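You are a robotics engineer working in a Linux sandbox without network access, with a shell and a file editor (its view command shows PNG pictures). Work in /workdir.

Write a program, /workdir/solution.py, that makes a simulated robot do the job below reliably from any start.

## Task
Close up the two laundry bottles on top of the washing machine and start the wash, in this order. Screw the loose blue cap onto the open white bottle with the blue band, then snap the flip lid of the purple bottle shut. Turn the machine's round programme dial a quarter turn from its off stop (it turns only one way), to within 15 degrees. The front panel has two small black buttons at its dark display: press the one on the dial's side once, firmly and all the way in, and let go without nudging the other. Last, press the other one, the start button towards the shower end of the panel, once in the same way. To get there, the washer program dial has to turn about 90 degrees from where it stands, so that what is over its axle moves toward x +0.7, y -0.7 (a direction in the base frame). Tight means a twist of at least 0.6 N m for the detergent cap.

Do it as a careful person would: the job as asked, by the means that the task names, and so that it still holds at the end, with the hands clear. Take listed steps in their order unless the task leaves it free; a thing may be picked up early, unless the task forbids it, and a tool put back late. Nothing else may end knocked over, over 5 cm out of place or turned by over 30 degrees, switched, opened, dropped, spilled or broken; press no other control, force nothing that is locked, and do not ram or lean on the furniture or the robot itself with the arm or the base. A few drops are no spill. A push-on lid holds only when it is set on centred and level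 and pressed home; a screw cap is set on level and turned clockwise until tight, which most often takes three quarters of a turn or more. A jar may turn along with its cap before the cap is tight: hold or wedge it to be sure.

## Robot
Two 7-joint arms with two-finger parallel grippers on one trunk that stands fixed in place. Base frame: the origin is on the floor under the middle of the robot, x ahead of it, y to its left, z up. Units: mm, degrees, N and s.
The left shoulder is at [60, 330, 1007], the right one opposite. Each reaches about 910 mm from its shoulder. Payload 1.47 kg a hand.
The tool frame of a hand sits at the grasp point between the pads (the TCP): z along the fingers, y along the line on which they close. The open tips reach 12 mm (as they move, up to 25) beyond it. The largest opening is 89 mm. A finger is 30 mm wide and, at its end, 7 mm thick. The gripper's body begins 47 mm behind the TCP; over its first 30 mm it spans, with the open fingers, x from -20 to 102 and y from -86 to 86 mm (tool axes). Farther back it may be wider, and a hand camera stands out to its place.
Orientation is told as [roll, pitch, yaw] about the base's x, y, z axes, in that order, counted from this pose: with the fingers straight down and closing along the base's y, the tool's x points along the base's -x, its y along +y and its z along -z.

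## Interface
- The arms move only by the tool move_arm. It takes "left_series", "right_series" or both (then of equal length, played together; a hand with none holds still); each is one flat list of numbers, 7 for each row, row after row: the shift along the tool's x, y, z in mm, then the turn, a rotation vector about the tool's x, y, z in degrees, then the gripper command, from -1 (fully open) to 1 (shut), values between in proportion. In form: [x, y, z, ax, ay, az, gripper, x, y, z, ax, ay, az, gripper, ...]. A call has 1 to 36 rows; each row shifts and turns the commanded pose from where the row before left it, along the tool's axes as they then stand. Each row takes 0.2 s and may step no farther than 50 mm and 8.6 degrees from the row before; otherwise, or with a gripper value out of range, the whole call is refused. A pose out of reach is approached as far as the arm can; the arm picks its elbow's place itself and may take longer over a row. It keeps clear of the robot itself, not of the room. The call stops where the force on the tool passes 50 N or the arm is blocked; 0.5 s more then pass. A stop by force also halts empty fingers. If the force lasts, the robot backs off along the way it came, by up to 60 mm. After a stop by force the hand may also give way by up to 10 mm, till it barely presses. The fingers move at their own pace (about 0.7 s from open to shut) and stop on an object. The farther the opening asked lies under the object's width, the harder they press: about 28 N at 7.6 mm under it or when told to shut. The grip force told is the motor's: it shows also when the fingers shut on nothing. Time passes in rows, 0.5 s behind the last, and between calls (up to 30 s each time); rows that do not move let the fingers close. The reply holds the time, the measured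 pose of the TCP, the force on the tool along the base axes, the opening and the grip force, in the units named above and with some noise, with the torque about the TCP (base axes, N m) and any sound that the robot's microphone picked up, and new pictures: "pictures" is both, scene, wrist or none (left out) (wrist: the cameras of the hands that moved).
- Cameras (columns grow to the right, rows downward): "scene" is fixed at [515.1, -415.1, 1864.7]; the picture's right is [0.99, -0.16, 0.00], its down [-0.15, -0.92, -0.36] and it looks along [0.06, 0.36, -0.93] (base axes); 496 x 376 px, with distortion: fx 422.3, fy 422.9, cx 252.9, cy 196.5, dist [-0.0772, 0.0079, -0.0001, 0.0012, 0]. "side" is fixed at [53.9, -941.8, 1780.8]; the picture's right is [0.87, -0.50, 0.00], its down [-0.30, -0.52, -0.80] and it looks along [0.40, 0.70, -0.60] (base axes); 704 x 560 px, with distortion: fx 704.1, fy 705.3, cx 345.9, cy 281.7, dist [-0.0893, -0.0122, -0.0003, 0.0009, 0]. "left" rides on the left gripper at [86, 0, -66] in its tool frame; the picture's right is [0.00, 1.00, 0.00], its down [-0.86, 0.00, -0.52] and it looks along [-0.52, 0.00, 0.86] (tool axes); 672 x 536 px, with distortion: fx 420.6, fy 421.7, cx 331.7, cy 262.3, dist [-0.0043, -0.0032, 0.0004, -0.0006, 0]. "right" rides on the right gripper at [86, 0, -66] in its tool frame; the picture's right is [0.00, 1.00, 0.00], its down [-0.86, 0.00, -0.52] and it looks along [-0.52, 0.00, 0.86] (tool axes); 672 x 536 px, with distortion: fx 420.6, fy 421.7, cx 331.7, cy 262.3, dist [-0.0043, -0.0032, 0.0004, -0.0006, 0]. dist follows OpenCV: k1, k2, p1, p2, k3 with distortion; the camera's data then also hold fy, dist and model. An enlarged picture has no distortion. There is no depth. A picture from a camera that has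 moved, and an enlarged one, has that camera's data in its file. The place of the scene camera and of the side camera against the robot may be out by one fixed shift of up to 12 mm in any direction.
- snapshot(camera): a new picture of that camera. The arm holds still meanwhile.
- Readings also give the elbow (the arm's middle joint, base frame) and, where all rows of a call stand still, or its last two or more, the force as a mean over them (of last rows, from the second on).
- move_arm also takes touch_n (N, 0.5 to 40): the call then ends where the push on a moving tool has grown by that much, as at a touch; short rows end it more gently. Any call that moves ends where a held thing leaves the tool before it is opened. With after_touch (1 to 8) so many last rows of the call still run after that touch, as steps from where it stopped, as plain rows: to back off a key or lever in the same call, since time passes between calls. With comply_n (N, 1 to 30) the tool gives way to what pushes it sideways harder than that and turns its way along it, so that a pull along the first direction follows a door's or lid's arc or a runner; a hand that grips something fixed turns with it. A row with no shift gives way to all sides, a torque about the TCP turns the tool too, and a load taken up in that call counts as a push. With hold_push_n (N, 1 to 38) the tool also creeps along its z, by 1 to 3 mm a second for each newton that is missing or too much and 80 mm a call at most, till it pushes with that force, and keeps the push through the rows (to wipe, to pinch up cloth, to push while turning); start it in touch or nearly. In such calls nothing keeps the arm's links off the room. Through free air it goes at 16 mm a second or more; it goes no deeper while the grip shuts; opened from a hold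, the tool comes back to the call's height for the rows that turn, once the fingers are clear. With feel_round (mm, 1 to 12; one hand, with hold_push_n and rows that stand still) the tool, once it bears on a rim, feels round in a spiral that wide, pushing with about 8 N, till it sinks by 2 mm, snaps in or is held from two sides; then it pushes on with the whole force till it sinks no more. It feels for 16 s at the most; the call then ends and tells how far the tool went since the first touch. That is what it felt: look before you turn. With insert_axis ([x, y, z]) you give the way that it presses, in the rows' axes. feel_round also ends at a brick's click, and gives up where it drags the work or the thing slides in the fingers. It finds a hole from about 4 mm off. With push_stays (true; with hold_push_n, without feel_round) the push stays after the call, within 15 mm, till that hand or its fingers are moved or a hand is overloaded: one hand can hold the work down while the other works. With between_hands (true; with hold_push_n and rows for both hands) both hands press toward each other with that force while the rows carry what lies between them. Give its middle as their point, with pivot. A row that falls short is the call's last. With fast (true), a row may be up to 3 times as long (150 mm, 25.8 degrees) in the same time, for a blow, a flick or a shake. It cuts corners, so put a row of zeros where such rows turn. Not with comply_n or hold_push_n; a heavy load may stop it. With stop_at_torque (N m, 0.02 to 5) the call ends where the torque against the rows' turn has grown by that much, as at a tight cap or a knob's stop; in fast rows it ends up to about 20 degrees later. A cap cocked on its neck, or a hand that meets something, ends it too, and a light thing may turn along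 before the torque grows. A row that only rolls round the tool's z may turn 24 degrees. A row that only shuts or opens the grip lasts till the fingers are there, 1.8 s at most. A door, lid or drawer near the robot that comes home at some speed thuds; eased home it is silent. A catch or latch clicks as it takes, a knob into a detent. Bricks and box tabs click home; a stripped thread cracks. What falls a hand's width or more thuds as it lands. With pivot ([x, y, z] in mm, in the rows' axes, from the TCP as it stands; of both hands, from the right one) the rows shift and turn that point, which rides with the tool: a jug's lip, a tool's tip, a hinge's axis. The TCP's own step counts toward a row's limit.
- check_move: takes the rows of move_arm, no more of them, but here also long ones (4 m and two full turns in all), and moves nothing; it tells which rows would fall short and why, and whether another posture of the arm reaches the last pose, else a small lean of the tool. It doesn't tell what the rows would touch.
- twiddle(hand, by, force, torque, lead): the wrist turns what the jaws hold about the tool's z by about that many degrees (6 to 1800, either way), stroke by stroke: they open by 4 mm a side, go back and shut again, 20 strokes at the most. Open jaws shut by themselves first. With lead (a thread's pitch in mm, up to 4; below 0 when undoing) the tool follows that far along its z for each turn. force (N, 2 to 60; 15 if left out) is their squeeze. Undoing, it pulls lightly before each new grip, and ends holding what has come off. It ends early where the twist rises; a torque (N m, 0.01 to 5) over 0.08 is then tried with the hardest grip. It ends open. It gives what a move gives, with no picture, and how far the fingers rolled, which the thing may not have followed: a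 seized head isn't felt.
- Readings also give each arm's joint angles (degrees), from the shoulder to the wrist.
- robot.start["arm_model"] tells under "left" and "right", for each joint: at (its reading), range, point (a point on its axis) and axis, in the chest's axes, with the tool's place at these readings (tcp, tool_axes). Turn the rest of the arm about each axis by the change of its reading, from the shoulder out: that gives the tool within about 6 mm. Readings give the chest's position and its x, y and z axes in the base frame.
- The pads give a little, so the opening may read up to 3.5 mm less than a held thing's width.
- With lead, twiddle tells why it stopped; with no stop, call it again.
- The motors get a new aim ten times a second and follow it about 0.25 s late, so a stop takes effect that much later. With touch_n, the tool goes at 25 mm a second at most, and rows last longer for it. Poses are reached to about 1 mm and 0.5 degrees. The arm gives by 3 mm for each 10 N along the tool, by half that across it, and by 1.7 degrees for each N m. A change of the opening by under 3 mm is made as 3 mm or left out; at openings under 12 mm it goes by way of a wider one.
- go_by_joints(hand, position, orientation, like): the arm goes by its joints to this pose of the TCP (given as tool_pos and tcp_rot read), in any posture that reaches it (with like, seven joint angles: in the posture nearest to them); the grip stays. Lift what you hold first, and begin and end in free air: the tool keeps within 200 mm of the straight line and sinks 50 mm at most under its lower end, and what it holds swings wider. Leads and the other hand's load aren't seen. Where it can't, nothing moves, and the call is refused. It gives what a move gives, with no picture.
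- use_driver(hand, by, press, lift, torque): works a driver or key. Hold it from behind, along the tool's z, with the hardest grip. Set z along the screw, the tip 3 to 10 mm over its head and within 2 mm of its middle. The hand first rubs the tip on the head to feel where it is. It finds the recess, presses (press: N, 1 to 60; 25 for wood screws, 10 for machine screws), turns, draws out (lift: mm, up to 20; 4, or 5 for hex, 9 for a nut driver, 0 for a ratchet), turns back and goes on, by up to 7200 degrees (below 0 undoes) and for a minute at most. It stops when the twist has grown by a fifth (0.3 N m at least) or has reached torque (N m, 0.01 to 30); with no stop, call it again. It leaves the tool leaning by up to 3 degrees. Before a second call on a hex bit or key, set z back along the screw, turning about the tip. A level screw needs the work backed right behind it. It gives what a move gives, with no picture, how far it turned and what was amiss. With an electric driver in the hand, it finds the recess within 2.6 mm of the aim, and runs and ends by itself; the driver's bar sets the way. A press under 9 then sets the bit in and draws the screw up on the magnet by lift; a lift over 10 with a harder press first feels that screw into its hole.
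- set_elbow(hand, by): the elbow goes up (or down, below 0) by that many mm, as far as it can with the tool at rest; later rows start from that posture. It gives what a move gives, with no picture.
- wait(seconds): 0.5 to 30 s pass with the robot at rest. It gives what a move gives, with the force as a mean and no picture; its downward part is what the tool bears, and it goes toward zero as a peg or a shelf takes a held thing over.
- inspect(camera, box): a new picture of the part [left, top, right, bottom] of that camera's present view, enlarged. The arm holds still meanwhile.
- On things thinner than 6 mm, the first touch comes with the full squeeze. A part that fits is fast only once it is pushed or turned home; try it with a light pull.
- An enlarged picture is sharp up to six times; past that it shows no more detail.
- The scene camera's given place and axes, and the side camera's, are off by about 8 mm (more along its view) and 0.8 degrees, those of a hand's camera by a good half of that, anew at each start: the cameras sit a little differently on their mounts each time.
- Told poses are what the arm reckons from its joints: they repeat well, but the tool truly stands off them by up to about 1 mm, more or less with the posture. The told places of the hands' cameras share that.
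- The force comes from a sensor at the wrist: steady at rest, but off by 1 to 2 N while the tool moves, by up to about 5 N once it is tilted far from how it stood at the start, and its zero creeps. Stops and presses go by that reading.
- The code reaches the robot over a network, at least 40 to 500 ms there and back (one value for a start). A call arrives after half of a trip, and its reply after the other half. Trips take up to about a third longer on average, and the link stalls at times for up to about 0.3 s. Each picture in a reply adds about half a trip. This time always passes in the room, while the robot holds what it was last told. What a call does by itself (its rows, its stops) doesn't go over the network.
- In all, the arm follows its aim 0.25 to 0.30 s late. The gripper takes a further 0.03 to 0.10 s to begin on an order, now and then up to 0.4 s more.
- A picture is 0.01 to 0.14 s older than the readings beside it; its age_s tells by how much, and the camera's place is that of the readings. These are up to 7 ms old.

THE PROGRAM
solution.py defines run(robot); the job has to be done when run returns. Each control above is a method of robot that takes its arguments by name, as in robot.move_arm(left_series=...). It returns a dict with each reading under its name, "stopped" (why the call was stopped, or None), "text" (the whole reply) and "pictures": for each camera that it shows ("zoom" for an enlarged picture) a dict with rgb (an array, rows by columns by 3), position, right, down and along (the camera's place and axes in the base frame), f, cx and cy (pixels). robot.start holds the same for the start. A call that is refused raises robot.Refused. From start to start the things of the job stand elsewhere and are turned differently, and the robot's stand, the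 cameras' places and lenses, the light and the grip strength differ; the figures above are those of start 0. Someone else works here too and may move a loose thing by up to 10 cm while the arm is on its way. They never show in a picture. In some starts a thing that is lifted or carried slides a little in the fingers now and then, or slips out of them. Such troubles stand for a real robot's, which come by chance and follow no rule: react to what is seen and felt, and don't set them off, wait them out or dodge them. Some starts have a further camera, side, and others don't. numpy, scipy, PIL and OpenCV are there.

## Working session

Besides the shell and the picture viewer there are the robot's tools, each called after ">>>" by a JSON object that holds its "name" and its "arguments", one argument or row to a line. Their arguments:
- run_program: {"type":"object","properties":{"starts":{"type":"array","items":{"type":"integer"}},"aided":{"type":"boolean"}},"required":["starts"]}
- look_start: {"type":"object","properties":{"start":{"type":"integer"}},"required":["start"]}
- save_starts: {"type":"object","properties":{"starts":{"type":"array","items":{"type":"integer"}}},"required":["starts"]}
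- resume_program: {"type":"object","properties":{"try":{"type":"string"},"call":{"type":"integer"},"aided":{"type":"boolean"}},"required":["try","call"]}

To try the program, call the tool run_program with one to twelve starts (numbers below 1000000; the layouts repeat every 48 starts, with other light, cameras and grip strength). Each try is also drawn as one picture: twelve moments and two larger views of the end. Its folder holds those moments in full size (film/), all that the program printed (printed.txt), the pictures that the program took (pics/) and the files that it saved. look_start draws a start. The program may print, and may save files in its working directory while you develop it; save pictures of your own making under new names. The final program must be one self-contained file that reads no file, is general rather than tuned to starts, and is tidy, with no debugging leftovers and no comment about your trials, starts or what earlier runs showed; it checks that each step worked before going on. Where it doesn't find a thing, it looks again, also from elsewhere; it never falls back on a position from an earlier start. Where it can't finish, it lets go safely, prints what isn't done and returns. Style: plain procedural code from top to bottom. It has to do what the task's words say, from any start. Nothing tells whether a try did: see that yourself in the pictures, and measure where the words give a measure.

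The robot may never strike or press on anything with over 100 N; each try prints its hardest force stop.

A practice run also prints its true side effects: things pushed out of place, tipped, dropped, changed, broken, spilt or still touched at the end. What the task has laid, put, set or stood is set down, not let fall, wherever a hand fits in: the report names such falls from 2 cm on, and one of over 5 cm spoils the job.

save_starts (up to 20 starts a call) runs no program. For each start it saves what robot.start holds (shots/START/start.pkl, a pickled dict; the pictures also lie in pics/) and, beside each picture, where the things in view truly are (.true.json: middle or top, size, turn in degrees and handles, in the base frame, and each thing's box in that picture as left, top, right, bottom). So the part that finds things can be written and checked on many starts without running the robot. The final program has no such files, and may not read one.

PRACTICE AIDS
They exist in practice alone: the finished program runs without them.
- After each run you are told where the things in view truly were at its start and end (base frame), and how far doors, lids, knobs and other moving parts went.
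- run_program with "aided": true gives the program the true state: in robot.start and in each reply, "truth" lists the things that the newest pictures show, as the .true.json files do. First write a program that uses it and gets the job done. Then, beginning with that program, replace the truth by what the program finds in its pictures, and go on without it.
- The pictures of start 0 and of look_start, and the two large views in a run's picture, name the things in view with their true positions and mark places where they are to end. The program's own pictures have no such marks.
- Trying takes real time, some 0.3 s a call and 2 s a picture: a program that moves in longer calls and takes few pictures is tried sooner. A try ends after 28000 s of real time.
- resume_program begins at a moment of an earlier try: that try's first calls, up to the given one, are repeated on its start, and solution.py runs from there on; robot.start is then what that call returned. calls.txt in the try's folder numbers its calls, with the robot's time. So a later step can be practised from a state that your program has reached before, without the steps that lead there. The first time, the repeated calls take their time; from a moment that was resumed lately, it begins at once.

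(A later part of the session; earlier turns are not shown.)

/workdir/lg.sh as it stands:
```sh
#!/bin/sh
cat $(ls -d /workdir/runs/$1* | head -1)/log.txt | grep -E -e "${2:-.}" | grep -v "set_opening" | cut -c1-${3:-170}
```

>>> {"name": "run_program", "arguments": {
  "starts": [17283,17333,17382,17432,17485,17535,17586,17635,17686,17739,17804,17853]
}}

```text
start 17283: the program ran to its end; ended at 357 s after 224 calls; force stops 0; side effects: none; picture: runs/032_start17283/film.png
truly, at the start (base frame, mm): detergent bottle middle [767.0, 72.0, 945.0], turned 108.0 degrees; wool wash flip lid middle [772.0, -62.0, 1098.0], turned to 120.0 degrees (shut 0.0, open 150.0); washer program dial middle [554.0, -149.0, 783.0], turned to 0.0 degrees (shut 0.0, open 310.0); washer temperature button middle [660.0, -233.0, 758.0], slid to -0.0 (shut 0.0, open 3.0); washer start button middle [740.0, -313.0, 758.0], slid to -0.0 (shut 0.0, open 3.0); toilet roll middle [786.0, 247.0, 1172.0], turned -72.0 degrees; detergent cap middle [601.0, -35.0, 861.0], turned -135.0 degrees; wool wash middle [750.0, -85.0, 966.0], turned -45.0 degrees; toilet roll middle [792.0, 241.0, 1027.0], turned -41.0 degrees; toilet roll middle [889.0, 153.0, 1172.0], turned -25.0 degrees
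truly, at the end (base frame, mm): detergent bottle middle [759.0, 61.0, 945.0], turned 105.0 degrees; wool wash flip lid middle [749.0, -85.0, 1087.0], turned to -0.0 degrees (shut 0.0, open 150.0); washer program dial middle [554.0, -149.0, 783.0], turned to 89.3 degrees (shut 0.0, open 310.0); washer temperature button middle [660.0, -233.0, 758.0], slid to -0.0 (shut 0.0, open 3.0); washer start button middle [740.0, -313.0, 758.0], slid to -0.0 (shut 0.0, open 3.0); wool wash middle [750.0, -85.0, 967.0], turned -45.0 degrees; washer door middle [563.0, -141.0, 495.0], turned to 0.0 degrees (shut 0.0, open 125.0); scent bead jar middle [901.0, -89.0, 917.0], turned -135.0 degrees
truly, parts that move: wool wash flip lid turns from 0 (shut) to 150 (open) degrees: 120 at the start, -0 to 120 on the way, -0 at the end; washer program dial turns from 0 (shut) to 310 (open) degrees: 0 at the start, 0 to 89.3 on the way, 89.3 at the end; washer temperature button slides from 0 (shut) to 3 (open) mm: -0 at the start, -0 to 2.9 on the way, -0 at the end; washer start button slides from 0 (shut) to 3 (open) mm: -0 at the start, -0 to 2.9 on the way, -0 at the end; detergent drawer slides from 0 (shut) to 170 (open) mm: 0 at the start, 0 to 0 on the way, 0 at the end; washer door turns from 0 (shut) to 125 (open) degrees: 0 at the start, 0 to 0 on the way, 0 at the end
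All done.

start 17333: the program ran to its end; ended at 289 s after 136 calls; force stops 0; side effects: none; picture: runs/032_start17333/film.png
truly, at the start (base frame, mm): detergent bottle middle [643.0, 221.0, 945.0], turned -164.0 degrees; wool wash flip lid middle [843.0, 9.0, 1098.0], turned to 120.0 degrees (shut 0.0, open 150.0); washer program dial middle [625.0, -78.0, 783.0], turned to 0.0 degrees (shut 0.0, open 310.0); washer temperature button middle [731.0, -162.0, 758.0], slid to -0.0 (shut 0.0, open 3.0); washer start button middle [811.0, -242.0, 758.0], slid to -0.0 (shut 0.0, open 3.0)
truly, at the end (base frame, mm): detergent bottle middle [619.0, 200.0, 945.0], turned -165.0 degrees; wool wash flip lid middle [820.0, -14.0, 1087.0], turned to -0.0 degrees (shut 0.0, open 150.0); washer program dial middle [625.0, -78.0, 783.0], turned to 89.8 degrees (shut 0.0, open 310.0); washer temperature button middle [731.0, -162.0, 758.0], slid to -0.0 (shut 0.0, open 3.0); washer start button middle [811.0, -242.0, 758.0], slid to -0.0 (shut 0.0, open 3.0); wool wash middle [820.0, -14.0, 967.0], turned -45.0 degrees; detergent cap middle [619.0, 200.0, 1032.0], turned -106.0 degrees; toilet roll middle [960.0, 223.0, 1172.0], turned -25.0 degrees; jar lid middle [972.0, -18.0, 991.0], turned -135.0 degrees; toilet roll middle [856.0, 318.0, 1172.0], turned -72.0 degrees; toilet roll middle [950.0, 234.0, 1027.0], turned 53.0 degrees; toilet roll middle [863.0, 311.0, 1027.0], turned -41.0 degrees; toilet roll middle [1027.0, 148.0, 1027.0], turned 147.0 degrees; scent bead jar middle [972.0, -18.0, 917.0], turned -135.0 degrees; toilet roll middle [945.0, 232.0, 929.0], turned 6.0 degrees; washer door middle [634.0, -71.0, 495.0], turned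 to 0.0 degrees (shut 0.0, open 125.0)
truly, parts that move: wool wash flip lid turns from 0 (shut) to 150 (open) degrees: 120 at the start, -0 to 120 on the way, -0 at the end; washer program dial turns from 0 (shut) to 310 (open) degrees: 0 at the start, 0 to 89.8 on the way, 89.8 at the end; washer temperature button slides from 0 (shut) to 3 (open) mm: -0 at the start, -0 to 2.9 on the way, -0 at the end; washer start button slides from 0 (shut) to 3 (open) mm: -0 at the start, -0 to 2.8 on the way, -0 at the end; detergent drawer slides from 0 (shut) to 170 (open) mm: 0 at the start, 0 to 0 on the way, 0 at the end; washer door turns from 0 (shut) to 125 (open) degrees: 0 at the start, 0 to 0 on the way, 0 at the end
All done.

start 17382: the program ran to its end; ended at 280 s after 139 calls; force stops 0; side effects: none; picture: runs/032_start17382/film.png
truly, at the start (base frame, mm): detergent bottle middle [637.0, 176.0, 945.0], turned 130.0 degrees; wool wash flip lid middle [808.0, -27.0, 1098.0], turned to 120.0 degrees (shut 0.0, open 150.0); washer program dial middle [589.0, -114.0, 783.0], turned to 0.0 degrees (shut 0.0, open 310.0); washer temperature button middle [696.0, -198.0, 758.0], slid to -0.0 (shut 0.0, open 3.0); washer start button middle [776.0, -278.0, 758.0], slid to -0.0 (shut 0.0, open 3.0)
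truly, at the end (base frame, mm): detergent bottle middle [615.0, 187.0, 945.0], turned 129.0 degrees; wool wash flip lid middle [785.0, -50.0, 1087.0], turned to -0.0 degrees (shut 0.0, open 150.0); washer program dial middle [589.0, -114.0, 783.0], turned to 89.9 degrees (shut 0.0, open 310.0); washer temperature button middle [696.0, -198.0, 758.0], slid to -0.0 (shut 0.0, open 3.0); washer start button middle [776.0, -278.0, 758.0], slid to -0.0 (shut 0.0, open 3.0); wool wash middle [785.0, -49.0, 966.0], turned -45.0 degrees; detergent cap middle [615.0, 187.0, 1032.0], turned -86.0 degrees; toilet roll middle [925.0, 188.0, 1172.0], turned -25.0 degrees; jar lid middle [936.0, -54.0, 991.0], turned -135.0 degrees; toilet roll middle [821.0, 282.0, 1172.0], turned -72.0 degrees; toilet roll middle [914.0, 199.0, 1027.0], turned 53.0 degrees; toilet roll middle [827.0, 276.0, 1027.0], turned -41.0 degrees; toilet roll middle [992.0, 112.0, 1027.0], turned 147.0 degrees; scent bead jar middle [936.0, -54.0, 917.0], turned -135.0 degrees; toilet roll middle [909.0, 196.0, 929.0], turned 6.0 degrees; washer door middle [598.0, -106.0, 495.0], turned to 0.0 degrees (shut 0.0, open 125.0)
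truly, parts that move: wool wash flip lid turns from 0 (shut) to 150 (open) degrees: 120 at the start, -0 to 120 on the way, -0 at the end; washer program dial turns from 0 (shut) to 310 (open) degrees: 0 at the start, 0 to 89.9 on the way, 89.9 at the end; washer temperature button slides from 0 (shut) to 3 (open) mm: -0 at the start, -0 to 2.9 on the way, -0 at the end; washer start button slides from 0 (shut) to 3 (open) mm: -0 at the start, -0 to 2.9 on the way, -0 at the end; detergent drawer slides from 0 (shut) to 170 (open) mm: 0 at the start, 0 to 0 on the way, 0 at the end; washer door turns from 0 (shut) to 125 (open) degrees: 0 at the start, 0 to 0 on the way, 0 at the end
All done.

start 17432: the program ran to its end; ended at 356 s after 217 calls; force stops 0; side effects: none; picture: runs/032_start17432/film.png
truly, at the start (base frame, mm): detergent bottle middle [890.0, 18.0, 945.0], turned 46.0 degrees; wool wash flip lid middle [843.0, -62.0, 1098.0], turned to 120.0 degrees (shut 0.0, open 150.0); washer program dial middle [625.0, -149.0, 783.0], turned to 0.0 degrees (shut 0.0, open 310.0); washer temperature button middle [731.0, -233.0, 758.0], slid to -0.0 (shut 0.0, open 3.0); washer start button middle [811.0, -313.0, 758.0], slid to -0.0 (shut 0.0, open 3.0)
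truly, at the end (base frame, mm): detergent bottle middle [876.0, 19.0, 945.0], turned 45.0 degrees; wool wash flip lid middle [820.0, -85.0, 1087.0], turned to -0.0 degrees (shut 0.0, open 150.0); washer program dial middle [625.0, -149.0, 783.0], turned to 88.8 degrees (shut 0.0, open 310.0); washer temperature button middle [731.0, -233.0, 758.0], slid to -0.0 (shut 0.0, open 3.0); washer start button middle [811.0, -313.0, 758.0], slid to -0.0 (shut 0.0, open 3.0); wool wash middle [820.0, -85.0, 966.0], turned -45.0 degrees; washer door middle [634.0, -141.0, 495.0], turned to 0.0 degrees (shut 0.0, open 125.0); scent bead jar middle [972.0, -89.0, 917.0], turned -135.0 degrees
truly, parts that move: wool wash flip lid turns from 0 (shut) to 150 (open) degrees: 120 at the start, -0 to 120 on the way, -0 at the end; washer program dial turns from 0 (shut) to 310 (open) degrees: 0 at the start, 0 to 89 on the way, 88.8 at the end; washer temperature button slides from 0 (shut) to 3 (open) mm: -0 at the start, -0 to 3 on the way, -0 at the end; washer start button slides from 0 (shut) to 3 (open) mm: -0 at the start, -0 to 2.9 on the way, -0 at the end; detergent drawer slides from 0 (shut) to 170 (open) mm: 0 at the start, 0 to 0 on the way, 0 at the end; washer door turns from 0 (shut) to 125 (open) degrees: 0 at the start, 0 to 0 on the way, 0 at the end
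All done.

start 17485: the program ran to its end; ended at 348 s after 198 calls; force stops 0; side effects: none; picture: runs/032_start17485/film.png
truly, at the start (base frame, mm): detergent bottle middle [669.0, -11.0, 945.0], turned 48.0 degrees; wool wash flip lid middle [737.0, -97.0, 1098.0], turned to 120.0 degrees (shut 0.0, open 150.0); washer program dial middle [519.0, -184.0, 783.0], turned to 0.0 degrees (shut 0.0, open 310.0); washer temperature button middle [625.0, -269.0, 758.0], slid to -0.0 (shut 0.0, open 3.0); washer start button middle [705.0, -349.0, 758.0], slid to -0.0 (shut 0.0, open 3.0); toilet roll middle [750.0, 211.0, 1172.0], turned -72.0 degrees; detergent cap middle [566.0, -71.0, 861.0], turned -135.0 degrees; toilet roll middle [757.0, 205.0, 1027.0], turned -41.0 degrees; wool wash middle [714.0, -120.0, 966.0], turned -45.0 degrees; toilet roll middle [854.0, 117.0, 1172.0], turned -25.0 degrees; left tall cabinet door middle [668.0, 184.0, 1586.0], turned to 0.0 degrees (shut 0.0, open 105.0); toilet roll middle [844.0, 128.0, 1027.0], turned 53.0 degrees
truly, at the end (base frame, mm): detergent bottle middle [669.0, -7.0, 945.0], turned 44.0 degrees; wool wash flip lid middle [714.0, -121.0, 1087.0], turned to -0.0 degrees (shut 0.0, open 150.0); washer program dial middle [519.0, -184.0, 783.0], turned to 88.9 degrees (shut 0.0, open 310.0); washer temperature button middle [625.0, -269.0, 758.0], slid to -0.0 (shut 0.0, open 3.0); washer start button middle [705.0, -349.0, 758.0], slid to -0.0 (shut 0.0, open 3.0); wool wash middle [714.0, -120.0, 967.0], turned -45.0 degrees; washer door middle [527.0, -177.0, 495.0], turned to 0.0 degrees (shut 0.0, open 125.0); scent bead jar middle [866.0, -124.0, 917.0], turned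 -135.0 degrees
truly, parts that move: wool wash flip lid turns from 0 (shut) to 150 (open) degrees: 120 at the start, -0 to 120 on the way, -0 at the end; washer program dial turns from 0 (shut) to 310 (open) degrees: 0 at the start, 0 to 88.9 on the way, 88.9 at the end; washer temperature button slides from 0 (shut) to 3 (open) mm: -0 at the start, -0 to 2.9 on the way, -0 at the end; washer start button slides from 0 (shut) to 3 (open) mm: -0 at the start, -0 to 2.9 on the way, -0 at the end; left tall cabinet door turns from 0 (shut) to 105 (open) degrees: 0 at the start, 0 to 0 on the way, 0 at the end; detergent drawer slides from 0 (shut) to 170 (open) mm: 0 at the start, 0 to 0 on the way, 0 at the end; washer door turns from 0 (shut) to 125 (open) degrees: 0 at the start, 0 to 0 on the way, 0 at the end
All done.

start 17535: the program ran to its end; ended at 339 s after 200 calls; force stops 0; side effects: none; picture: runs/032_start17535/film.png
truly, at the start (base frame, mm): detergent bottle middle [701.0, 66.0, 945.0], turned 39.0 degrees; wool wash flip lid middle [843.0, -62.0, 1098.0], turned to 120.0 degrees (shut 0.0, open 150.0); washer program dial middle [625.0, -149.0, 783.0], turned to 0.0 degrees (shut 0.0, open 310.0); washer temperature button middle [731.0, -233.0, 758.0], slid to -0.0 (shut 0.0, open 3.0); washer start button middle [811.0, -313.0, 758.0], slid to -0.0 (shut 0.0, open 3.0); half flush button middle [473.0, 851.0, 1014.0], slid to -0.0 (shut 0.0, open 6.0); full flush button middle [405.0, 918.0, 1014.0], slid to -0.0 (shut 0.0, open 6.0)
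truly, at the end (base frame, mm): detergent bottle middle [702.0, 64.0, 945.0], turned 37.0 degrees; wool wash flip lid middle [820.0, -85.0, 1087.0], turned to -0.0 degrees (shut 0.0, open 150.0); washer program dial middle [625.0, -149.0, 783.0], turned to 88.6 degrees (shut 0.0, open 310.0); washer temperature button middle [731.0, -233.0, 758.0], slid to -0.0 (shut 0.0, open 3.0); washer start button middle [811.0, -313.0, 758.0], slid to -0.0 (shut 0.0, open 3.0); wool wash middle [820.0, -85.0, 967.0], turned -45.0 degrees; washer door middle [634.0, -141.0, 495.0], turned to 0.0 degrees (shut 0.0, open 125.0); scent bead jar middle [972.0, -89.0, 917.0], turned -135.0 degrees; jar lid middle [972.0, -89.0, 991.0], turned -135.0 degrees
truly, parts that move: wool wash flip lid turns from 0 (shut) to 150 (open) degrees: 120 at the start, -0 to 120 on the way, -0 at the end; washer program dial turns from 0 (shut) to 310 (open) degrees: 0 at the start, 0 to 88.6 on the way, 88.6 at the end; washer temperature button slides from 0 (shut) to 3 (open) mm: -0 at the start, -0 to 2.9 on the way, -0 at the end; washer start button slides from 0 (shut) to 3 (open) mm: -0 at the start, -0 to 2.9 on the way, -0 at the end; half flush button slides from 0 (shut) to 6 (open) mm: -0 at the start, -0 to -0 on the way, -0 at the end; full flush button slides from 0 (shut) to 6 (open) mm: -0 at the start, -0 to -0 on the way, -0 at the end; detergent drawer slides from 0 (shut) to 170 (open) mm: 0 at the start, 0 to 0 on the way, 0 at the end; left tall cabinet door turns from 0 (shut) to 105 (open) degrees: 0 at the start, 0 to 0 on the way, 0 at the end
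All done.

start 17586: the program ran to its end; ended at 377 s after 204 calls; force stops 0; side effects: none; picture: runs/032_start17586/film.png
truly, at the start (base frame, mm): detergent bottle middle [795.0, 89.0, 945.0], turned 38.0 degrees; wool wash flip lid middle [843.0, -62.0, 1098.0], turned to 120.0 degrees (shut 0.0, open 150.0); washer program dial middle [625.0, -149.0, 783.0], turned to 0.0 degrees (shut 0.0, open 310.0); washer temperature button middle [731.0, -233.0, 758.0], slid to -0.0 (shut 0.0, open 3.0); washer start button middle [811.0, -313.0, 758.0], slid to -0.0 (shut 0.0, open 3.0); detergent cap middle [672.0, -35.0, 861.0], turned -135.0 degrees; toilet roll middle [856.0, 247.0, 1172.0], turned -72.0 degrees
truly, at the end (base frame, mm): detergent bottle middle [795.0, 88.0, 945.0], turned 38.0 degrees; wool wash flip lid middle [820.0, -85.0, 1087.0], turned to -0.0 degrees (shut 0.0, open 150.0); washer program dial middle [625.0, -149.0, 783.0], turned to 89.7 degrees (shut 0.0, open 310.0); washer temperature button middle [731.0, -233.0, 758.0], slid to -0.0 (shut 0.0, open 3.0); washer start button middle [811.0, -313.0, 758.0], slid to -0.0 (shut 0.0, open 3.0); wool wash middle [820.0, -85.0, 966.0], turned -45.0 degrees; washer door middle [634.0, -141.0, 495.0], turned to 0.0 degrees (shut 0.0, open 125.0); scent bead jar middle [972.0, -89.0, 917.0], turned -135.0 degrees
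truly, parts that move: wool wash flip lid turns from 0 (shut) to 150 (open) degrees: 120 at the start, -0 to 120 on the way, -0 at the end; washer program dial turns from 0 (shut) to 310 (open) degrees: 0 at the start, 0 to 89.7 on the way, 89.7 at the end; washer temperature button slides from 0 (shut) to 3 (open) mm: -0 at the start, -0 to 2.9 on the way, -0 at the end; washer start button slides from 0 (shut) to 3 (open) mm: -0 at the start, -0 to 2.9 on the way, -0 at the end; detergent drawer slides from 0 (shut) to 170 (open) mm: 0 at the start, 0 to 0 on the way, 0 at the end; washer door turns from 0 (shut) to 125 (open) degrees: 0 at the start, 0 to 0 on the way, 0 at the end
All done.

start 17635: the program ran to its end; ended at 367 s after 169 calls; force stops 0; side effects: none; picture: runs/032_start17635/film.png
truly, at the start (base frame, mm): detergent bottle middle [756.0, 134.0, 945.0], turned -168.0 degrees; wool wash flip lid middle [843.0, 9.0, 1098.0], turned to 120.0 degrees (shut 0.0, open 150.0); washer program dial middle [625.0, -78.0, 783.0], turned to 0.0 degrees (shut 0.0, open 310.0); washer temperature button middle [731.0, -162.0, 758.0], slid to -0.0 (shut 0.0, open 3.0); washer start button middle [811.0, -242.0, 758.0], slid to -0.0 (shut 0.0, open 3.0)
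truly, at the end (base frame, mm): detergent bottle middle [758.0, 134.0, 945.0], turned -169.0 degrees; wool wash flip lid middle [820.0, -14.0, 1087.0], turned to -0.0 degrees (shut 0.0, open 150.0); washer program dial middle [625.0, -78.0, 783.0], turned to 89.6 degrees (shut 0.0, open 310.0); washer temperature button middle [731.0, -162.0, 758.0], slid to -0.0 (shut 0.0, open 3.0); washer start button middle [811.0, -242.0, 758.0], slid to -0.0 (shut 0.0, open 3.0); wool wash middle [820.0, -14.0, 967.0], turned -45.0 degrees; washer door middle [634.0, -71.0, 495.0], turned to 0.0 degrees (shut 0.0, open 125.0); scent bead jar middle [972.0, -18.0, 917.0], turned -135.0 degrees
truly, parts that move: wool wash flip lid turns from 0 (shut) to 150 (open) degrees: 120 at the start, -0 to 120 on the way, -0 at the end; washer program dial turns from 0 (shut) to 310 (open) degrees: 0 at the start, 0 to 89.6 on the way, 89.6 at the end; washer temperature button slides from 0 (shut) to 3 (open) mm: -0 at the start, -0 to 3 on the way, -0 at the end; washer start button slides from 0 (shut) to 3 (open) mm: -0 at the start, -0 to 2.9 on the way, -0 at the end; detergent drawer slides from 0 (shut) to 170 (open) mm: 0 at the start, 0 to 0 on the way, 0 at the end; left tall cabinet door turns from 0 (shut) to 105 (open) degrees: 0 at the start, 0 to 0 on the way, 0 at the end; washer door turns from 0 (shut) to 125 (open) degrees: 0 at the start, 0 to 0 on the way, 0 at the end
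All done.

start 17686: the program ran to its end; ended at 364 s after 184 calls; force stops 0; side effects: none; picture: runs/032_start17686/film.png
truly, at the start (base frame, mm): detergent bottle middle [313.0, 589.0, 945.0], turned -108.0 degrees; wool wash flip lid middle [640.0, 502.0, 1098.0], turned to 120.0 degrees (shut 0.0, open 150.0); washer program dial middle [547.0, 286.0, 783.0], turned to 0.0 degrees (shut 0.0, open 310.0); washer temperature button middle [682.0, 302.0, 758.0], slid to -0.0 (shut 0.0, open 3.0); washer start button middle [795.0, 302.0, 758.0], slid to -0.0 (shut 0.0, open 3.0)
truly, at the end (base frame, mm): detergent bottle middle [303.0, 579.0, 945.0], turned -109.0 degrees; wool wash flip lid middle [640.0, 470.0, 1087.0], turned to -0.0 degrees (shut 0.0, open 150.0); washer program dial middle [547.0, 286.0, 783.0], turned to 90.3 degrees (shut 0.0, open 310.0); washer temperature button middle [682.0, 302.0, 758.0], slid to -0.0 (shut 0.0, open 3.0); washer start button middle [795.0, 302.0, 758.0], slid to -0.0 (shut 0.0, open 3.0); wool wash middle [640.0, 470.0, 967.0], turned 0.0 degrees; washer door middle [548.0, 298.0, 495.0], turned to 0.0 degrees (shut 0.0, open 125.0); scent bead jar middle [750.0, 574.0, 917.0], turned -90.0 degrees; jar lid middle [750.0, 574.0, 991.0], turned -90.0 degrees; detergent drawer middle [336.0, 392.0, 764.0], slid to 0.0 (shut 0.0, open 170.0)
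truly, parts that move: wool wash flip lid turns from 0 (shut) to 150 (open) degrees: 120 at the start, -0 to 120 on the way, -0 at the end; washer program dial turns from 0 (shut) to 310 (open) degrees: 0 at the start, 0 to 90.3 on the way, 90.3 at the end; washer temperature button slides from 0 (shut) to 3 (open) mm: -0 at the start, -0 to 2.9 on the way, -0 at the end; washer start button slides from 0 (shut) to 3 (open) mm: -0 at the start, -0 to 2.9 on the way, -0 at the end; detergent drawer slides from 0 (shut) to 170 (open) mm: 0 at the start, 0 to 0 on the way, 0 at the end; washer door turns from 0 (shut) to 125 (open) degrees: 0 at the start, 0 to 0 on the way, 0 at the end
All done.

start 17739: the program ran to its end; ended at 325 s after 167 calls; force stops 0; side effects: none; picture: runs/032_start17739/film.png
truly, at the start (base frame, mm): detergent bottle middle [567.0, 204.0, 945.0], turned 116.0 degrees; wool wash flip lid middle [737.0, -97.0, 1098.0], turned to 120.0 degrees (shut 0.0, open 150.0); washer program dial middle [519.0, -184.0, 783.0], turned to 0.0 degrees (shut 0.0, open 310.0); washer temperature button middle [625.0, -269.0, 758.0], slid to -0.0 (shut 0.0, open 3.0); washer start button middle [705.0, -348.0, 758.0], slid to -0.0 (shut 0.0, open 3.0); toilet roll middle [750.0, 212.0, 1172.0], turned -72.0 degrees; toilet roll middle [757.0, 205.0, 1027.0], turned -41.0 degrees; detergent cap middle [566.0, -71.0, 861.0], turned -135.0 degrees; toilet roll middle [854.0, 117.0, 1172.0], turned -25.0 degrees; wool wash middle [714.0, -120.0, 966.0], turned -45.0 degrees; left tall cabinet door middle [667.0, 184.0, 1586.0], turned to 0.0 degrees (shut 0.0, open 105.0); toilet roll middle [667.0, 299.0, 929.0], turned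 -135.0 degrees; toilet roll middle [844.0, 128.0, 1027.0], turned 53.0 degrees
truly, at the end (base frame, mm): detergent bottle middle [552.0, 207.0, 945.0], turned 111.0 degrees; wool wash flip lid middle [714.0, -120.0, 1087.0], turned to -0.0 degrees (shut 0.0, open 150.0); washer program dial middle [519.0, -184.0, 783.0], turned to 90.7 degrees (shut 0.0, open 310.0); washer temperature button middle [625.0, -269.0, 758.0], slid to -0.0 (shut 0.0, open 3.0); washer start button middle [705.0, -348.0, 758.0], slid to -0.0 (shut 0.0, open 3.0); detergent cap middle [552.0, 207.0, 1032.0], turned -105.0 degrees; toilet roll middle [667.0, 299.0, 929.0], turned -135.0 degrees; toilet roll middle [757.0, 205.0, 1027.0], turned -41.0 degrees; toilet roll middle [750.0, 212.0, 1172.0], turned -72.0 degrees; toilet roll middle [760.0, 211.0, 929.0], turned -88.0 degrees; detergent drawer middle [444.0, 40.0, 764.0], slid to 0.0 (shut 0.0, open 170.0); toilet roll middle [844.0, 128.0, 1027.0], turned 53.0 degrees; toilet roll middle [854.0, 117.0, 1172.0], turned -25.0 degrees; wool wash middle [714.0, -120.0, 967.0], turned -45.0 degrees; toilet roll middle [839.0, 126.0, 929.0], turned 6.0 degrees; washer door middle [527.0, -177.0, 495.0], turned to 0.0 degrees (shut 0.0, open 125.0)
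truly, parts that move: wool wash flip lid turns from 0 (shut) to 150 (open) degrees: 120 at the start, -0 to 120 on the way, -0 at the end; washer program dial turns from 0 (shut) to 310 (open) degrees: 0 at the start, 0 to 90.7 on the way, 90.7 at the end; washer temperature button slides from 0 (shut) to 3 (open) mm: -0 at the start, -0 to 2.9 on the way, -0 at the end; washer start button slides from 0 (shut) to 3 (open) mm: -0 at the start, -0 to 3 on the way, -0 at the end; left tall cabinet door turns from 0 (shut) to 105 (open) degrees: 0 at the start, 0 to 0 on the way, 0 at the end; detergent drawer slides from 0 (shut) to 170 (open) mm: 0 at the start, 0 to 0 on the way, 0 at the end; washer door turns from 0 (shut) to 125 (open) degrees: 0 at the start, 0 to 0 on the way, 0 at the end
All done.

start 17804: the program ran to its end; ended at 284 s after 143 calls; force stops 0; side effects: none; picture: runs/032_start17804/film.png
truly, at the start (base frame, mm): detergent bottle middle [647.0, 200.0, 945.0], turned 70.0 degrees; wool wash flip lid middle [843.0, 9.0, 1098.0], turned to 120.0 degrees (shut 0.0, open 150.0); washer program dial middle [625.0, -78.0, 783.0], turned to 0.0 degrees (shut 0.0, open 310.0); washer temperature button middle [731.0, -162.0, 758.0], slid to -0.0 (shut 0.0, open 3.0); washer start button middle [811.0, -242.0, 758.0], slid to -0.0 (shut 0.0, open 3.0)
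truly, at the end (base frame, mm): detergent bottle middle [622.0, 196.0, 945.0], turned 62.0 degrees; wool wash flip lid middle [820.0, -14.0, 1087.0], turned to -0.0 degrees (shut 0.0, open 150.0); washer program dial middle [625.0, -78.0, 783.0], turned to 90.1 degrees (shut 0.0, open 310.0); washer temperature button middle [731.0, -162.0, 758.0], slid to -0.0 (shut 0.0, open 3.0); washer start button middle [811.0, -242.0, 758.0], slid to -0.0 (shut 0.0, open 3.0); wool wash middle [820.0, -14.0, 967.0], turned -45.0 degrees; detergent cap middle [622.0, 196.0, 1032.0], turned -114.0 degrees; toilet roll middle [960.0, 223.0, 1172.0], turned -25.0 degrees; jar lid middle [972.0, -18.0, 991.0], turned -135.0 degrees; toilet roll middle [856.0, 318.0, 1172.0], turned -72.0 degrees; toilet roll middle [950.0, 234.0, 1027.0], turned 53.0 degrees; toilet roll middle [863.0, 311.0, 1027.0], turned -41.0 degrees; toilet roll middle [1027.0, 148.0, 1027.0], turned 147.0 degrees; scent bead jar middle [972.0, -18.0, 917.0], turned -135.0 degrees; toilet roll middle [945.0, 232.0, 929.0], turned 6.0 degrees; washer door middle [634.0, -71.0, 495.0], turned to 0.0 degrees (shut 0.0, open 125.0)
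truly, parts that move: wool wash flip lid turns from 0 (shut) to 150 (open) degrees: 120 at the start, -0 to 120 on the way, -0 at the end; washer program dial turns from 0 (shut) to 310 (open) degrees: 0 at the start, 0 to 90.1 on the way, 90.1 at the end; washer temperature button slides from 0 (shut) to 3 (open) mm: -0 at the start, -0 to 2.9 on the way, -0 at the end; washer start button slides from 0 (shut) to 3 (open) mm: -0 at the start, -0 to 2.8 on the way, -0 at the end; detergent drawer slides from 0 (shut) to 170 (open) mm: 0 at the start, 0 to 0 on the way, 0 at the end; washer door turns from 0 (shut) to 125 (open) degrees: 0 at the start, 0 to 0 on the way, 0 at the end
All done.

start 17853: the program ran to its end; ended at 514 s after 295 calls; force stops 0; side effects: none; picture: runs/032_start17853/film.png
truly, at the start (base frame, mm): detergent bottle middle [608.0, 579.0, 945.0], turned -57.0 degrees; wool wash flip lid middle [640.0, 502.0, 1098.0], turned to 120.0 degrees (shut 0.0, open 150.0); washer program dial middle [547.0, 286.0, 783.0], turned to 0.0 degrees (shut 0.0, open 310.0); washer temperature button middle [682.0, 302.0, 758.0], slid to -0.0 (shut 0.0, open 3.0); washer start button middle [795.0, 302.0, 758.0], slid to -0.0 (shut 0.0, open 3.0); toilet roll middle [431.0, 730.0, 1172.0], turned -27.0 degrees; toilet roll middle [440.0, 730.0, 1027.0], turned 4.0 degrees; left tall cabinet door middle [392.0, 652.0, 1586.0], turned to 0.0 degrees (shut 0.0, open 105.0); toilet roll middle [571.0, 737.0, 1172.0], turned 20.0 degrees; detergent cap middle [500.0, 400.0, 861.0], turned -90.0 degrees
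truly, at the end (base frame, mm): detergent bottle middle [580.0, 578.0, 945.0], turned -57.0 degrees; wool wash flip lid middle [640.0, 469.0, 1087.0], turned to -0.0 degrees (shut 0.0, open 150.0); washer program dial middle [547.0, 286.0, 783.0], turned to 90.0 degrees (shut 0.0, open 310.0); washer temperature button middle [682.0, 302.0, 758.0], slid to -0.0 (shut 0.0, open 3.0); washer start button middle [795.0, 302.0, 758.0], slid to -0.0 (shut 0.0, open 3.0); wool wash middle [640.0, 470.0, 966.0], turned 0.0 degrees; washer door middle [548.0, 298.0, 495.0], turned to 0.0 degrees (shut 0.0, open 125.0); scent bead jar middle [750.0, 574.0, 917.0], turned -90.0 degrees; jar lid middle [750.0, 574.0, 991.0], turned -90.0 degrees
truly, parts that move: wool wash flip lid turns from 0 (shut) to 150 (open) degrees: 120 at the start, -0 to 120 on the way, -0 at the end; washer program dial turns from 0 (shut) to 310 (open) degrees: 0 at the start, 0 to 90 on the way, 90 at the end; washer temperature button slides from 0 (shut) to 3 (open) mm: -0 at the start, -0 to 2.9 on the way, -0 at the end; washer start button slides from 0 (shut) to 3 (open) mm: -0 at the start, -0 to 3 on the way, -0 at the end; left tall cabinet door turns from 0 (shut) to 105 (open) degrees: 0 at the start, 0 to 0 on the way, 0 at the end; right tall cabinet door turns from 0 (shut) to 86 (open) degrees: 0 at the start, 0 to 0 on the way, 0 at the end; detergent drawer slides from 0 (shut) to 170 (open) mm: 0 at the start, 0 to 0 on the way, 0 at the end; washer door turns from 0 (shut) to 125 (open) degrees: 0 at the start, 0 to 0 on the way, 0 at the end
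Trouble: the arms find no clear way there
Trouble: the arms find no clear way there
Trouble: the arms find no clear way there
All done.
```

```bash
cd /workdir && python near.py 032 && ./lg.sh 032_start17853 "" 170 | head -150
```

```text
17283 gap10 inhand0.85 F7 put_bottle_back/carry_bottle lid20 press22
17333 gap4 inhand0.85 F11 attempt/turn_dial lid20 press25
17382 gap4 inhand0.83 F5 attempt/turn_dial lid20 press20
17432 gap6 inhand0.90 F5 bring_bottle_in_reach/carry_bottle lid20 press25
17485 gap10 inhand0.85 STOP:attempt/shut_lid F5 attempt/turn_dial lid28 press22
17535 gap4 inhand0.80 STOP:attempt/shut_lid F4 attempt/turn_dial lid28 press24
17586 gap7 inhand0.87 F4 attempt/screw_cap lid20 press26
17635 gap4 inhand0.88 F9 attempt/turn_dial lid20 press28
17686 gap4 inhand0.83 F7 attempt/turn_dial lid20 press20
17739 pan0.67 gap4 inhand0.77 F6 attempt/turn_dial lid20 press22
17804 gap4 inhand0.85 F8 attempt/turn_dial lid20 press25
17853 gap4 inhand0.80 Trouble: the arms find no clear way there Trouble: the arms find no clear way there Trouble: the arms find no clear way there F5 attempt/turn_dial lid20 press20
#1 t6 go_to/go_to  r p[ -40.  -217.6 1332. ] F[-1.3  0.6 -1.5] Tz-0.20 w88.7  
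   go right True head10 dip29 gap100 res60 score44 calls1 cpu0.0
   see#2 bottle 0.71 [ 61.1 275.3 850. ] yaw0.0
   see#2 cap 1.00 [-47.   96.1 850. ] yaw0.0
   see#2 purple 0.95 [ 93.  165.1 850. ] yaw-0.9
   go left False head66 dip30 gap12 res24 score14 calls13 cpu0.3
#16 t31 go_to/go_to  r p[-247.7 -707.3 1271.1] F[-0.1  0.1 -0.1] Tz-0.01 w88.7  
   go right True head45 dip90 gap96 res59 score43 calls1 cpu0.0
   go left False head66 dip30 gap12 res24 score14 calls1 cpu0.1
   go left False head66 dip30 gap12 res24 score14 calls1 cpu0.1
   go left False head66 dip30 gap12 res24 score14 calls1 cpu0.1
   go left False head66 dip30 gap12 res24 score13 calls1 cpu0.1
   go left False head66 dip30 gap12 res24 score13 calls1 cpu0.1
   go left False head66 dip30 gap12 res24 score13 calls1 cpu0.2
Trouble: the arms find no clear way there
   go left False head66 dip30 gap12 res19 score15 calls1 cpu0.1
   go left False head66 dip30 gap12 res19 score15 calls1 cpu0.1
   go left False head66 dip30 gap12 res19 score15 calls1 cpu0.2
   go left False head66 dip30 gap12 res19 score15 calls1 cpu0.1
   go left False head66 dip30 gap12 res19 score15 calls1 cpu0.2
   go left False head66 dip30 gap12 res19 score15 calls1 cpu0.2
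Trouble: the arms find no clear way there
#33 t59 go_to/go_to  r p[-126.6 -189.8 1330. ] F[-1.2  0.2 -1.6] Tz-0.20 w88.7  
   go right True head25 dip29 gap96 res82 score43 calls1 cpu0.0
   see#34 bottle 0.80 [ 62.  275.2 850. ] yaw0.0
   see#34 cap 1.00 [-45.8  95.8 850. ] yaw0.0
   see#34 purple 0.96 [ 93.7 164.9 850. ] yaw1.3
   go left False head66 dip30 gap12 res18 score13 calls1 cpu0.1
#36 t70 go_to/go_to  r p[-246.4 -708.2 1269. ] F[-0.2  0.3 -0.1] Tz-0.02 w88.7  
   go right True head45 dip90 gap96 res59 score43 calls1 cpu0.0
   go left False head66 dip30 gap12 res18 score13 calls1 cpu0.2
   go left False head66 dip30 gap12 res18 score13 calls1 cpu0.1
   go left False head66 dip30 gap12 res18 score13 calls1 cpu0.2
   go left False head66 dip30 gap12 res17 score13 calls1 cpu0.1
   go left False head66 dip30 gap12 res18 score13 calls1 cpu0.1
   go left False head66 dip30 gap12 res18 score13 calls1 cpu0.1
Trouble: the arms find no clear way there
   go left False head66 dip30 gap12 res25 score17 calls9 cpu0.1
   go left False head66 dip30 gap12 res25 score17 calls1 cpu0.1
   go left True head66 dip30 gap12 res25 score17 calls2 cpu0.1
   see#57 purple 0.91 [ 89.8 162.8 850. ] yaw-1.2
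   see#57 bottle 1.00 [ 60.  270.8 850. ] yaw0.0
#58 t100 carry_bottle/approach  l p[  14.7  250.9 1071.4] F[-0.   0.5  0.3] Tz-0.06 w88.7  
   see#59 purple 0.90 [ 89.6 163.4 850. ] yaw0.7
   see#59 bottle 1.00 [ 59.8 271.4 850. ] yaw0.0
#61 t105 carry_bottle/take {'touch_n': 6} l p[  51.1  266.8 1048.4] F[-0.3  0.1 -0.1] Tz-0.02 w63.9  
#63 t108 bring_bottle_in_reach/carry_bottle  l p[  50.4  266.8 1056.4] F[-0.2  0.6 -3.2] Tz-0.09 w35.2  
#64 t110 bring_bottle_in_reach/carry_bottle  l p[  25.4  250.8 1057.5] F[ 0.2  0.3 -3.2] Tz-0.04 w35.2  
#65 t112 bring_bottle_in_reach/carry_bottle  l p[   0.3  233.5 1056.3] F[-0.   0.1 -3.3] Tz-0.02 w35.2  
#66 t114 bring_bottle_in_reach/carry_bottle  l p[ -25.5  217.3 1056.9] F[-0.2 -0.  -2.8] Tz-0.02 w35.2  
#67 t115 bring_bottle_in_reach/carry_bottle  l p[ -50.6  200.4 1056.5] F[ 0.2  0.3 -3.2] Tz-0.02 w35.2  
#68 t117 bring_bottle_in_reach/carry_bottle  l p[ -76.4  183.7 1056.8] F[-0.   0.4 -3.3] Tz-0.06 w35.2  
#69 t119 bring_bottle_in_reach/carry_bottle  l p[-101.6  167.3 1057.1] F[-0.2  0.6 -2.9] Tz-0.08 w35.2  
#70 t121 bring_bottle_in_reach/carry_bottle {'touch_n': 6} l p[-101.3  167.6 1048.5] F[-0.5  0.4 -0.8] Tz-0.04 w35.2  
#72 t125 carry_bottle/release  l p[-157.2  142.6 1082.6] F[-0.2 -0.  -0.2] Tz-0.02 w63.9  
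   see#74 purple 0.76 [ 94.6 161.6 850. ] yaw-1.2
   see#74 cap 1.00 [-46.9  90.5 850. ] yaw0.0
   see#74 bottle 1.00 [-93.7 172.5 850. ] yaw0.0
   go left True head66 dip50 gap40 res25 score41 calls4 cpu0.1
   see#79 cap 0.88 [-46.9  89.9 850. ] yaw0.0
   see#79 bottle 0.93 [-93.6 172.1 850. ] yaw0.0
#80 t137 carry_bottle/approach  l p[-127.1  156.3 1086. ] F[0.2 0.2 0.3] Tz-0.01 w88.7  
   see#81 cap 0.92 [-47.5  90.2 850. ] yaw0.0
   see#81 bottle 1.00 [-94.  172.4 850. ] yaw0.0
#83 t142 carry_bottle/take {'touch_n': 6} l p[-101.  170. 1052.] F[0.2 0.  0.1] Tz0.01 w63.9  
#85 t145 bring_bottle_in_reach/carry_bottle  l p[-101.6  169.1 1059.2] F[-0.   0.1 -3.4] Tz-0.01 w35.5  
#86 t147 bring_bottle_in_reach/carry_bottle  l p[-124.8  152.5 1060.4] F[ 0.2  0.1 -3.5] Tz0.00 w35.5  
#87 t149 bring_bottle_in_reach/carry_bottle  l p[-152.   135.8 1059.3] F[-0.4  0.3 -2.7] Tz-0.05 w35.5  
#88 t151 bring_bottle_in_reach/carry_bottle  l p[-176.9  118.5 1060.2] F[ 0.4  0.1 -3. ] Tz0.00 w35.5  
#89 t152 bring_bottle_in_reach/carry_bottle  l p[-202.   102.3 1059.1] F[-0.3 -0.3 -3.2] Tz0.02 w35.5  
#90 t155 bring_bottle_in_reach/carry_bottle {'touch_n': 6} l p[-202.5  102.2 1051.8] F[-0.2  0.4 -0.7] Tz-0.04 w35.5  
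#92 t158 carry_bottle/release  l p[-243.8   83.4 1104.6] F[ 0.1  0.  -0.1] Tz0.00 w63.9  
   see#94 cap 1.00 [-47.4  90.3 850. ] yaw0.0
   see#94 bottle 0.95 [-196.3  105.2  850. ] yaw0.0
   go left True head110 dip90 gap21 res15 score26 calls11 cpu0.1
   see#106 cap 1.00 [-49.  92. 850.] yaw0.0
   see#106 bottle 1.00 [-197.3  104.7  850. ] yaw0.0
#107 t177 pick_cap/approach  l p[-49.3  91.6 922.8] F[0.  0.  0.2] Tz0.00 w88.7  
   see#108 cap 1.00 [-49.1  92.1 850. ] yaw0.0
   see#108 bottle 1.00 [-197.6  104.8  850. ] yaw0.0
#110 t182 take_cap/take {'touch_n': 6} l p[-48.8  92.3 878.1] F[-0.5  0.2  0.2] Tz0.00 w55.9  
in hand 0.80 [ 1.5 -0.5 -2.1] tilt -2.4 rows [282.4 454.4]
#113 t186 bring_cap_over_neck/pick_cap  l p[-49.   91.4 937.8] F[ 0.2  0.  -0.2] Tz0.00 w42.8  
   go left False head-30 dip90 gap18 res28 score25 calls6 cpu0.1
   go left True head90 dip90 gap18 res27 score25 calls13 cpu0.1
   see#133 bottle 1.00 [-196.5  106.1  850. ] yaw0.0
#134 t212 bring_cap_over_neck/approach  l p[-196.4  106.2 1158.2] F[ 0.4  0.3 -0.1] Tz0.00 w42.8  
   see#135 bottle 1.00 [-196.5  106.   850. ] yaw0.0
in hand 0.87 [-0.3 -0.1  0.4] tilt 1.1 rows [282. 454.]
#136 t215 screw_cap/set_cap_on  l p[-197.4  106.  1078.8] F[ 0.  -0.1  0.4] Tz0.00 w42.8  
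#137 t218 screw_cap/set_cap_on {'touch_n': 3} l p[-195.5  106.3 1053.4] F[0.3 0.2 0.4] Tz0.01 w42.8  STOP stopped in row 15 (left hand): the force on the tool changed by 
#139 t222 set_cap_on/release  l p[-196.5  106.3 1143.7] F[ 0.1 -0.4 -0.2] Tz0.00 w55.6  
#141 t231 go_to/go_to  r p[-140.8    0.5  935.9] F[-0.5  1.9 -1.5] Tz0.08 w88.7  
   go right True head-28 dip6 gap15 res47 score23 calls1 cpu0.1
   see#142 bottle 1.00 [-195.4  107.7  850. ] yaw0.0
#143 t234 screw_cap/approach  r p[-162.6   46.   931.2] F[-0.7  1.9 -1.6] Tz0.04 w88.7  
   see#144 bottle 1.00 [-195.2  107.5  850. ] yaw0.0
#145 t238 screw_cap/take {'touch_n': 6} r p[-196.4  107.7  924.2] F[-0.4  2.  -1.5] Tz0.10 w88.7  
#147 t244 go_to/go_to  l p[-195.5  107.7 1142.3] F[ 0.2  0.1 -0.1] Tz-0.01 w88.7  
   go left True head105 dip90 gap12 res29 score23 calls1 cpu0.1
   see#148 bottle 0.97 [-196.2  106.   850. ] yaw0.0
#149 t247 screw_cap/approach  l p[-195.7  105.9 1097.4] F[-0.1  0.3  0. ] Tz0.00 w88.7  
   see#150 bottle 0.93 [-196.2  106.1  850. ] yaw0.0
#152 t251 attempt/screw_cap  l p[-196.2  106.3 1052.4] F[-0.4 -0.2  0.5] Tz0.00 w55.6  
#154 t260 attempt/screw_cap {'stop_at_torque': 0.85} l p[-196.4  106.4 1051.9] F[ 0.9  1.3 -0.3] Tz0.03 w42.8  
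#156 t265 attempt/screw_cap  l p[-196.3  106.  1051.3] F[-0.5  0.5 -0.3] Tz0.00 w55.9  
#158 t274 attempt/screw_cap {'stop_at_torque': 0.85} l p[-196.5  106.4 1050.7] F[ 1.2  0.5 -2.4] Tz0.00 w42.3  
#160 t280 attempt/screw_cap  l p[-196.1  105.5 1050.4] F[-0.4  0.1  0.1] Tz0.00 w56.4  
#162 t289 attempt/screw_cap {'stop_at_torque': 0.85} l p[-196.   105.8 1049.7] F[0.6 0.1 0.3] Tz-0.03 w42.8  
#164 t295 attempt/screw_cap  l p[-196.5  106.  1049.3] F[-0.4  0.1 -0.1] Tz0.00 w55.9  
#166 t304 attempt/screw_cap {'stop_at_torque': 0.85} l p[-196.   106.2 1048.6] F[-0.4  0.9  0. ] Tz-0.07 w42.0  STOP stopped in row 29 (left hand): the torque grew by the
#169 t309 screw_cap/release  l p[-196.6  105.9 1138.5] F[-0.2  0.5  0.3] Tz-0.01 w55.9  
   see#171 bottle 1.00 [-195.2  107.1  850. ] yaw0.0
#173 t314 screw_cap/release  r p[-146.9    9.5  936. ] F[-0.5  1.7 -1.5] Tz0.06 w88.4  
   go left True head94 dip40 gap11 res37 score21 calls8 cpu0.1
   see#183 purple 1.00 [ 91.3 161.8 850. ] yaw0.5
#184 t327 shut_lid/approach  l p[  42.5  231.5 1161.8] F[-0.8  0.6 -0.4] Tz-0.07 w88.7  
   see#185 purple 0.96 [ 91.5 162.3 850. ] yaw0.6
#187 t338 attempt/shut_lid {'touch_n': 6} l p[  84.1  148.4 1129.9] F[-0.3  0.6 -0.5] Tz-0.08 w0.0  
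#188 t341 attempt/shut_lid {'touch_n': 4} l p[  83.8  148.8 1121.5] F[-0.1  0.2  0.8] Tz0.00 w0.0  STOP stopped in row 8 (left hand): the force on the tool changed by as 
#189 t344 attempt/shut_lid {'hold_push_n': 20} l p[  84.3  147.9 1117.5] F[-4.1 -0.5 20. ] Tz-0.08 w0.0 click 
#190 t346 attempt/shut_lid  l p[  84.8  148.1 1146.4] F[-0.4  0.3 -0.3] Tz-0.04 w0.0  
#191 t348 attempt/shut_lid  l p[  16.3  153.5 1204.2] F[-0.4  0.4 -0.5] Tz-0.06 w0.0  
   see#193 purple 1.00 [ 90.9 161.2 850. ] yaw-0.1
   go left True head30 dip50 gap13 res24 score10 calls16 cpu0.2
   see#210 bottle 1.00 [-195.   105.8  850. ] yaw0.0
#211 t378 carry_bottle/approach  l p[-213.2   73.8 1086. ] F[-0.8  0.1  0.3] Tz-0.08 w88.7  
   see#212 bottle 1.00 [-195.3  105.9  850. ] yaw0.0
#214 t383 carry_bottle/take {'touch_n': 6} l p[-199.4   99.2 1051.6] F[-0.4  0.2  0. ] Tz-0.06 w63.9  
#216 t386 put_bottle_back/carry_bottle  l p[-199.    99.6 1059.5] F[-1.   0.6 -3.2] Tz-0.12 w42.3  
#217 t388 put_bottle_back/carry_bottle  l p[-173.6  118.3 1060.3] F[-0.7  0.2 -3.4] Tz-0.08 w42.3  
#218 t390 put_bottle_back/carry_bottle  l p[-148.2  135.8 1059.3] F[-0.5  0.4 -3. ] Tz-0.07 w42.3  
#219 t392 put_bottle_back/carry_bottle  l p[-123.9  153.9 1060. ] F[-0.5  0.1 -3.3] Tz-0.05 w42.3  
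#220 t393 put_bottle_back/carry_bottle  l p[ -98.3  172.6 1059.4] F[-0.6  0.2 -3. ] Tz-0.07 w42.3  
#221 t395 put_bottle_back/carry_bottle  l p[ -72.7  191.4 1059.5] F[-0.9 -0.2 -3. ] Tz-0.07 w42.3  
#222 t397 put_bottle_back/carry_bottle  l p[ -47.7  208.8 1059.6] F[-0.7  0.6 -3. ] Tz-0.10 w42.3  
#223 t399 put_bottle_back/carry_bottle  l p[ -22.2  226.9 1059.9] F[-0.7  0.4 -3.2] Tz-0.09 w42.3  
#224 t400 put_bottle_back/carry_bottle  l p[   2.5  245.5 1059.9] F[-0.8 -0.  -2.8] Tz-0.07 w42.3  
#225 t402 put_bottle_back/carry_bottle  l p[  27.4  263.6 1059.4] F[-0.4 -0.2 -3.1] Tz-0.03 w42.3  
#226 t404 put_bottle_back/carry_bottle {'touch_n': 6} l p[  27.5  263.  1051.8] F[-0.3  0.5 -2.9] Tz-0.07 w42.3  
#228 t408 carry_bottle/release  l p[   5.5  224.1 1105. ] F[-0.6  0.5  0.3] Tz-0.09 w63.6  
   see#230 purple 0.75 [ 91.9 161.6 850. ] yaw0.5
   see#230 bottle 0.97 [ 31.6 270.1 850. ] yaw0.0
#231 t413 go_to/go_to  r p[ 149.9 -164.1  832. ] F[-1.   1.3 -1.7] Tz-0.17 w88.4  
   go right True head0 dip10 gap105 res40 score36 calls1 cpu0.0
#233 t417 go_to/go_to  r p[   0.4 -114.6  783. ] F[-1.5  1.2 -2.1] Tz-0.24 w88.4  
   go right True head0 dip-0 gap4 res47 score15 calls1 cpu0.1
   see#234 panel 1.00 [-0.1  0.  -0.8] yaw0.1
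   see#234 bottle 0.45 none
#235 t419 turn_dial/approach  r p[ -1.2 -74.4 782.1] F[-1.1  1.4 -2. ] Tz-0.17 w88.4  
```

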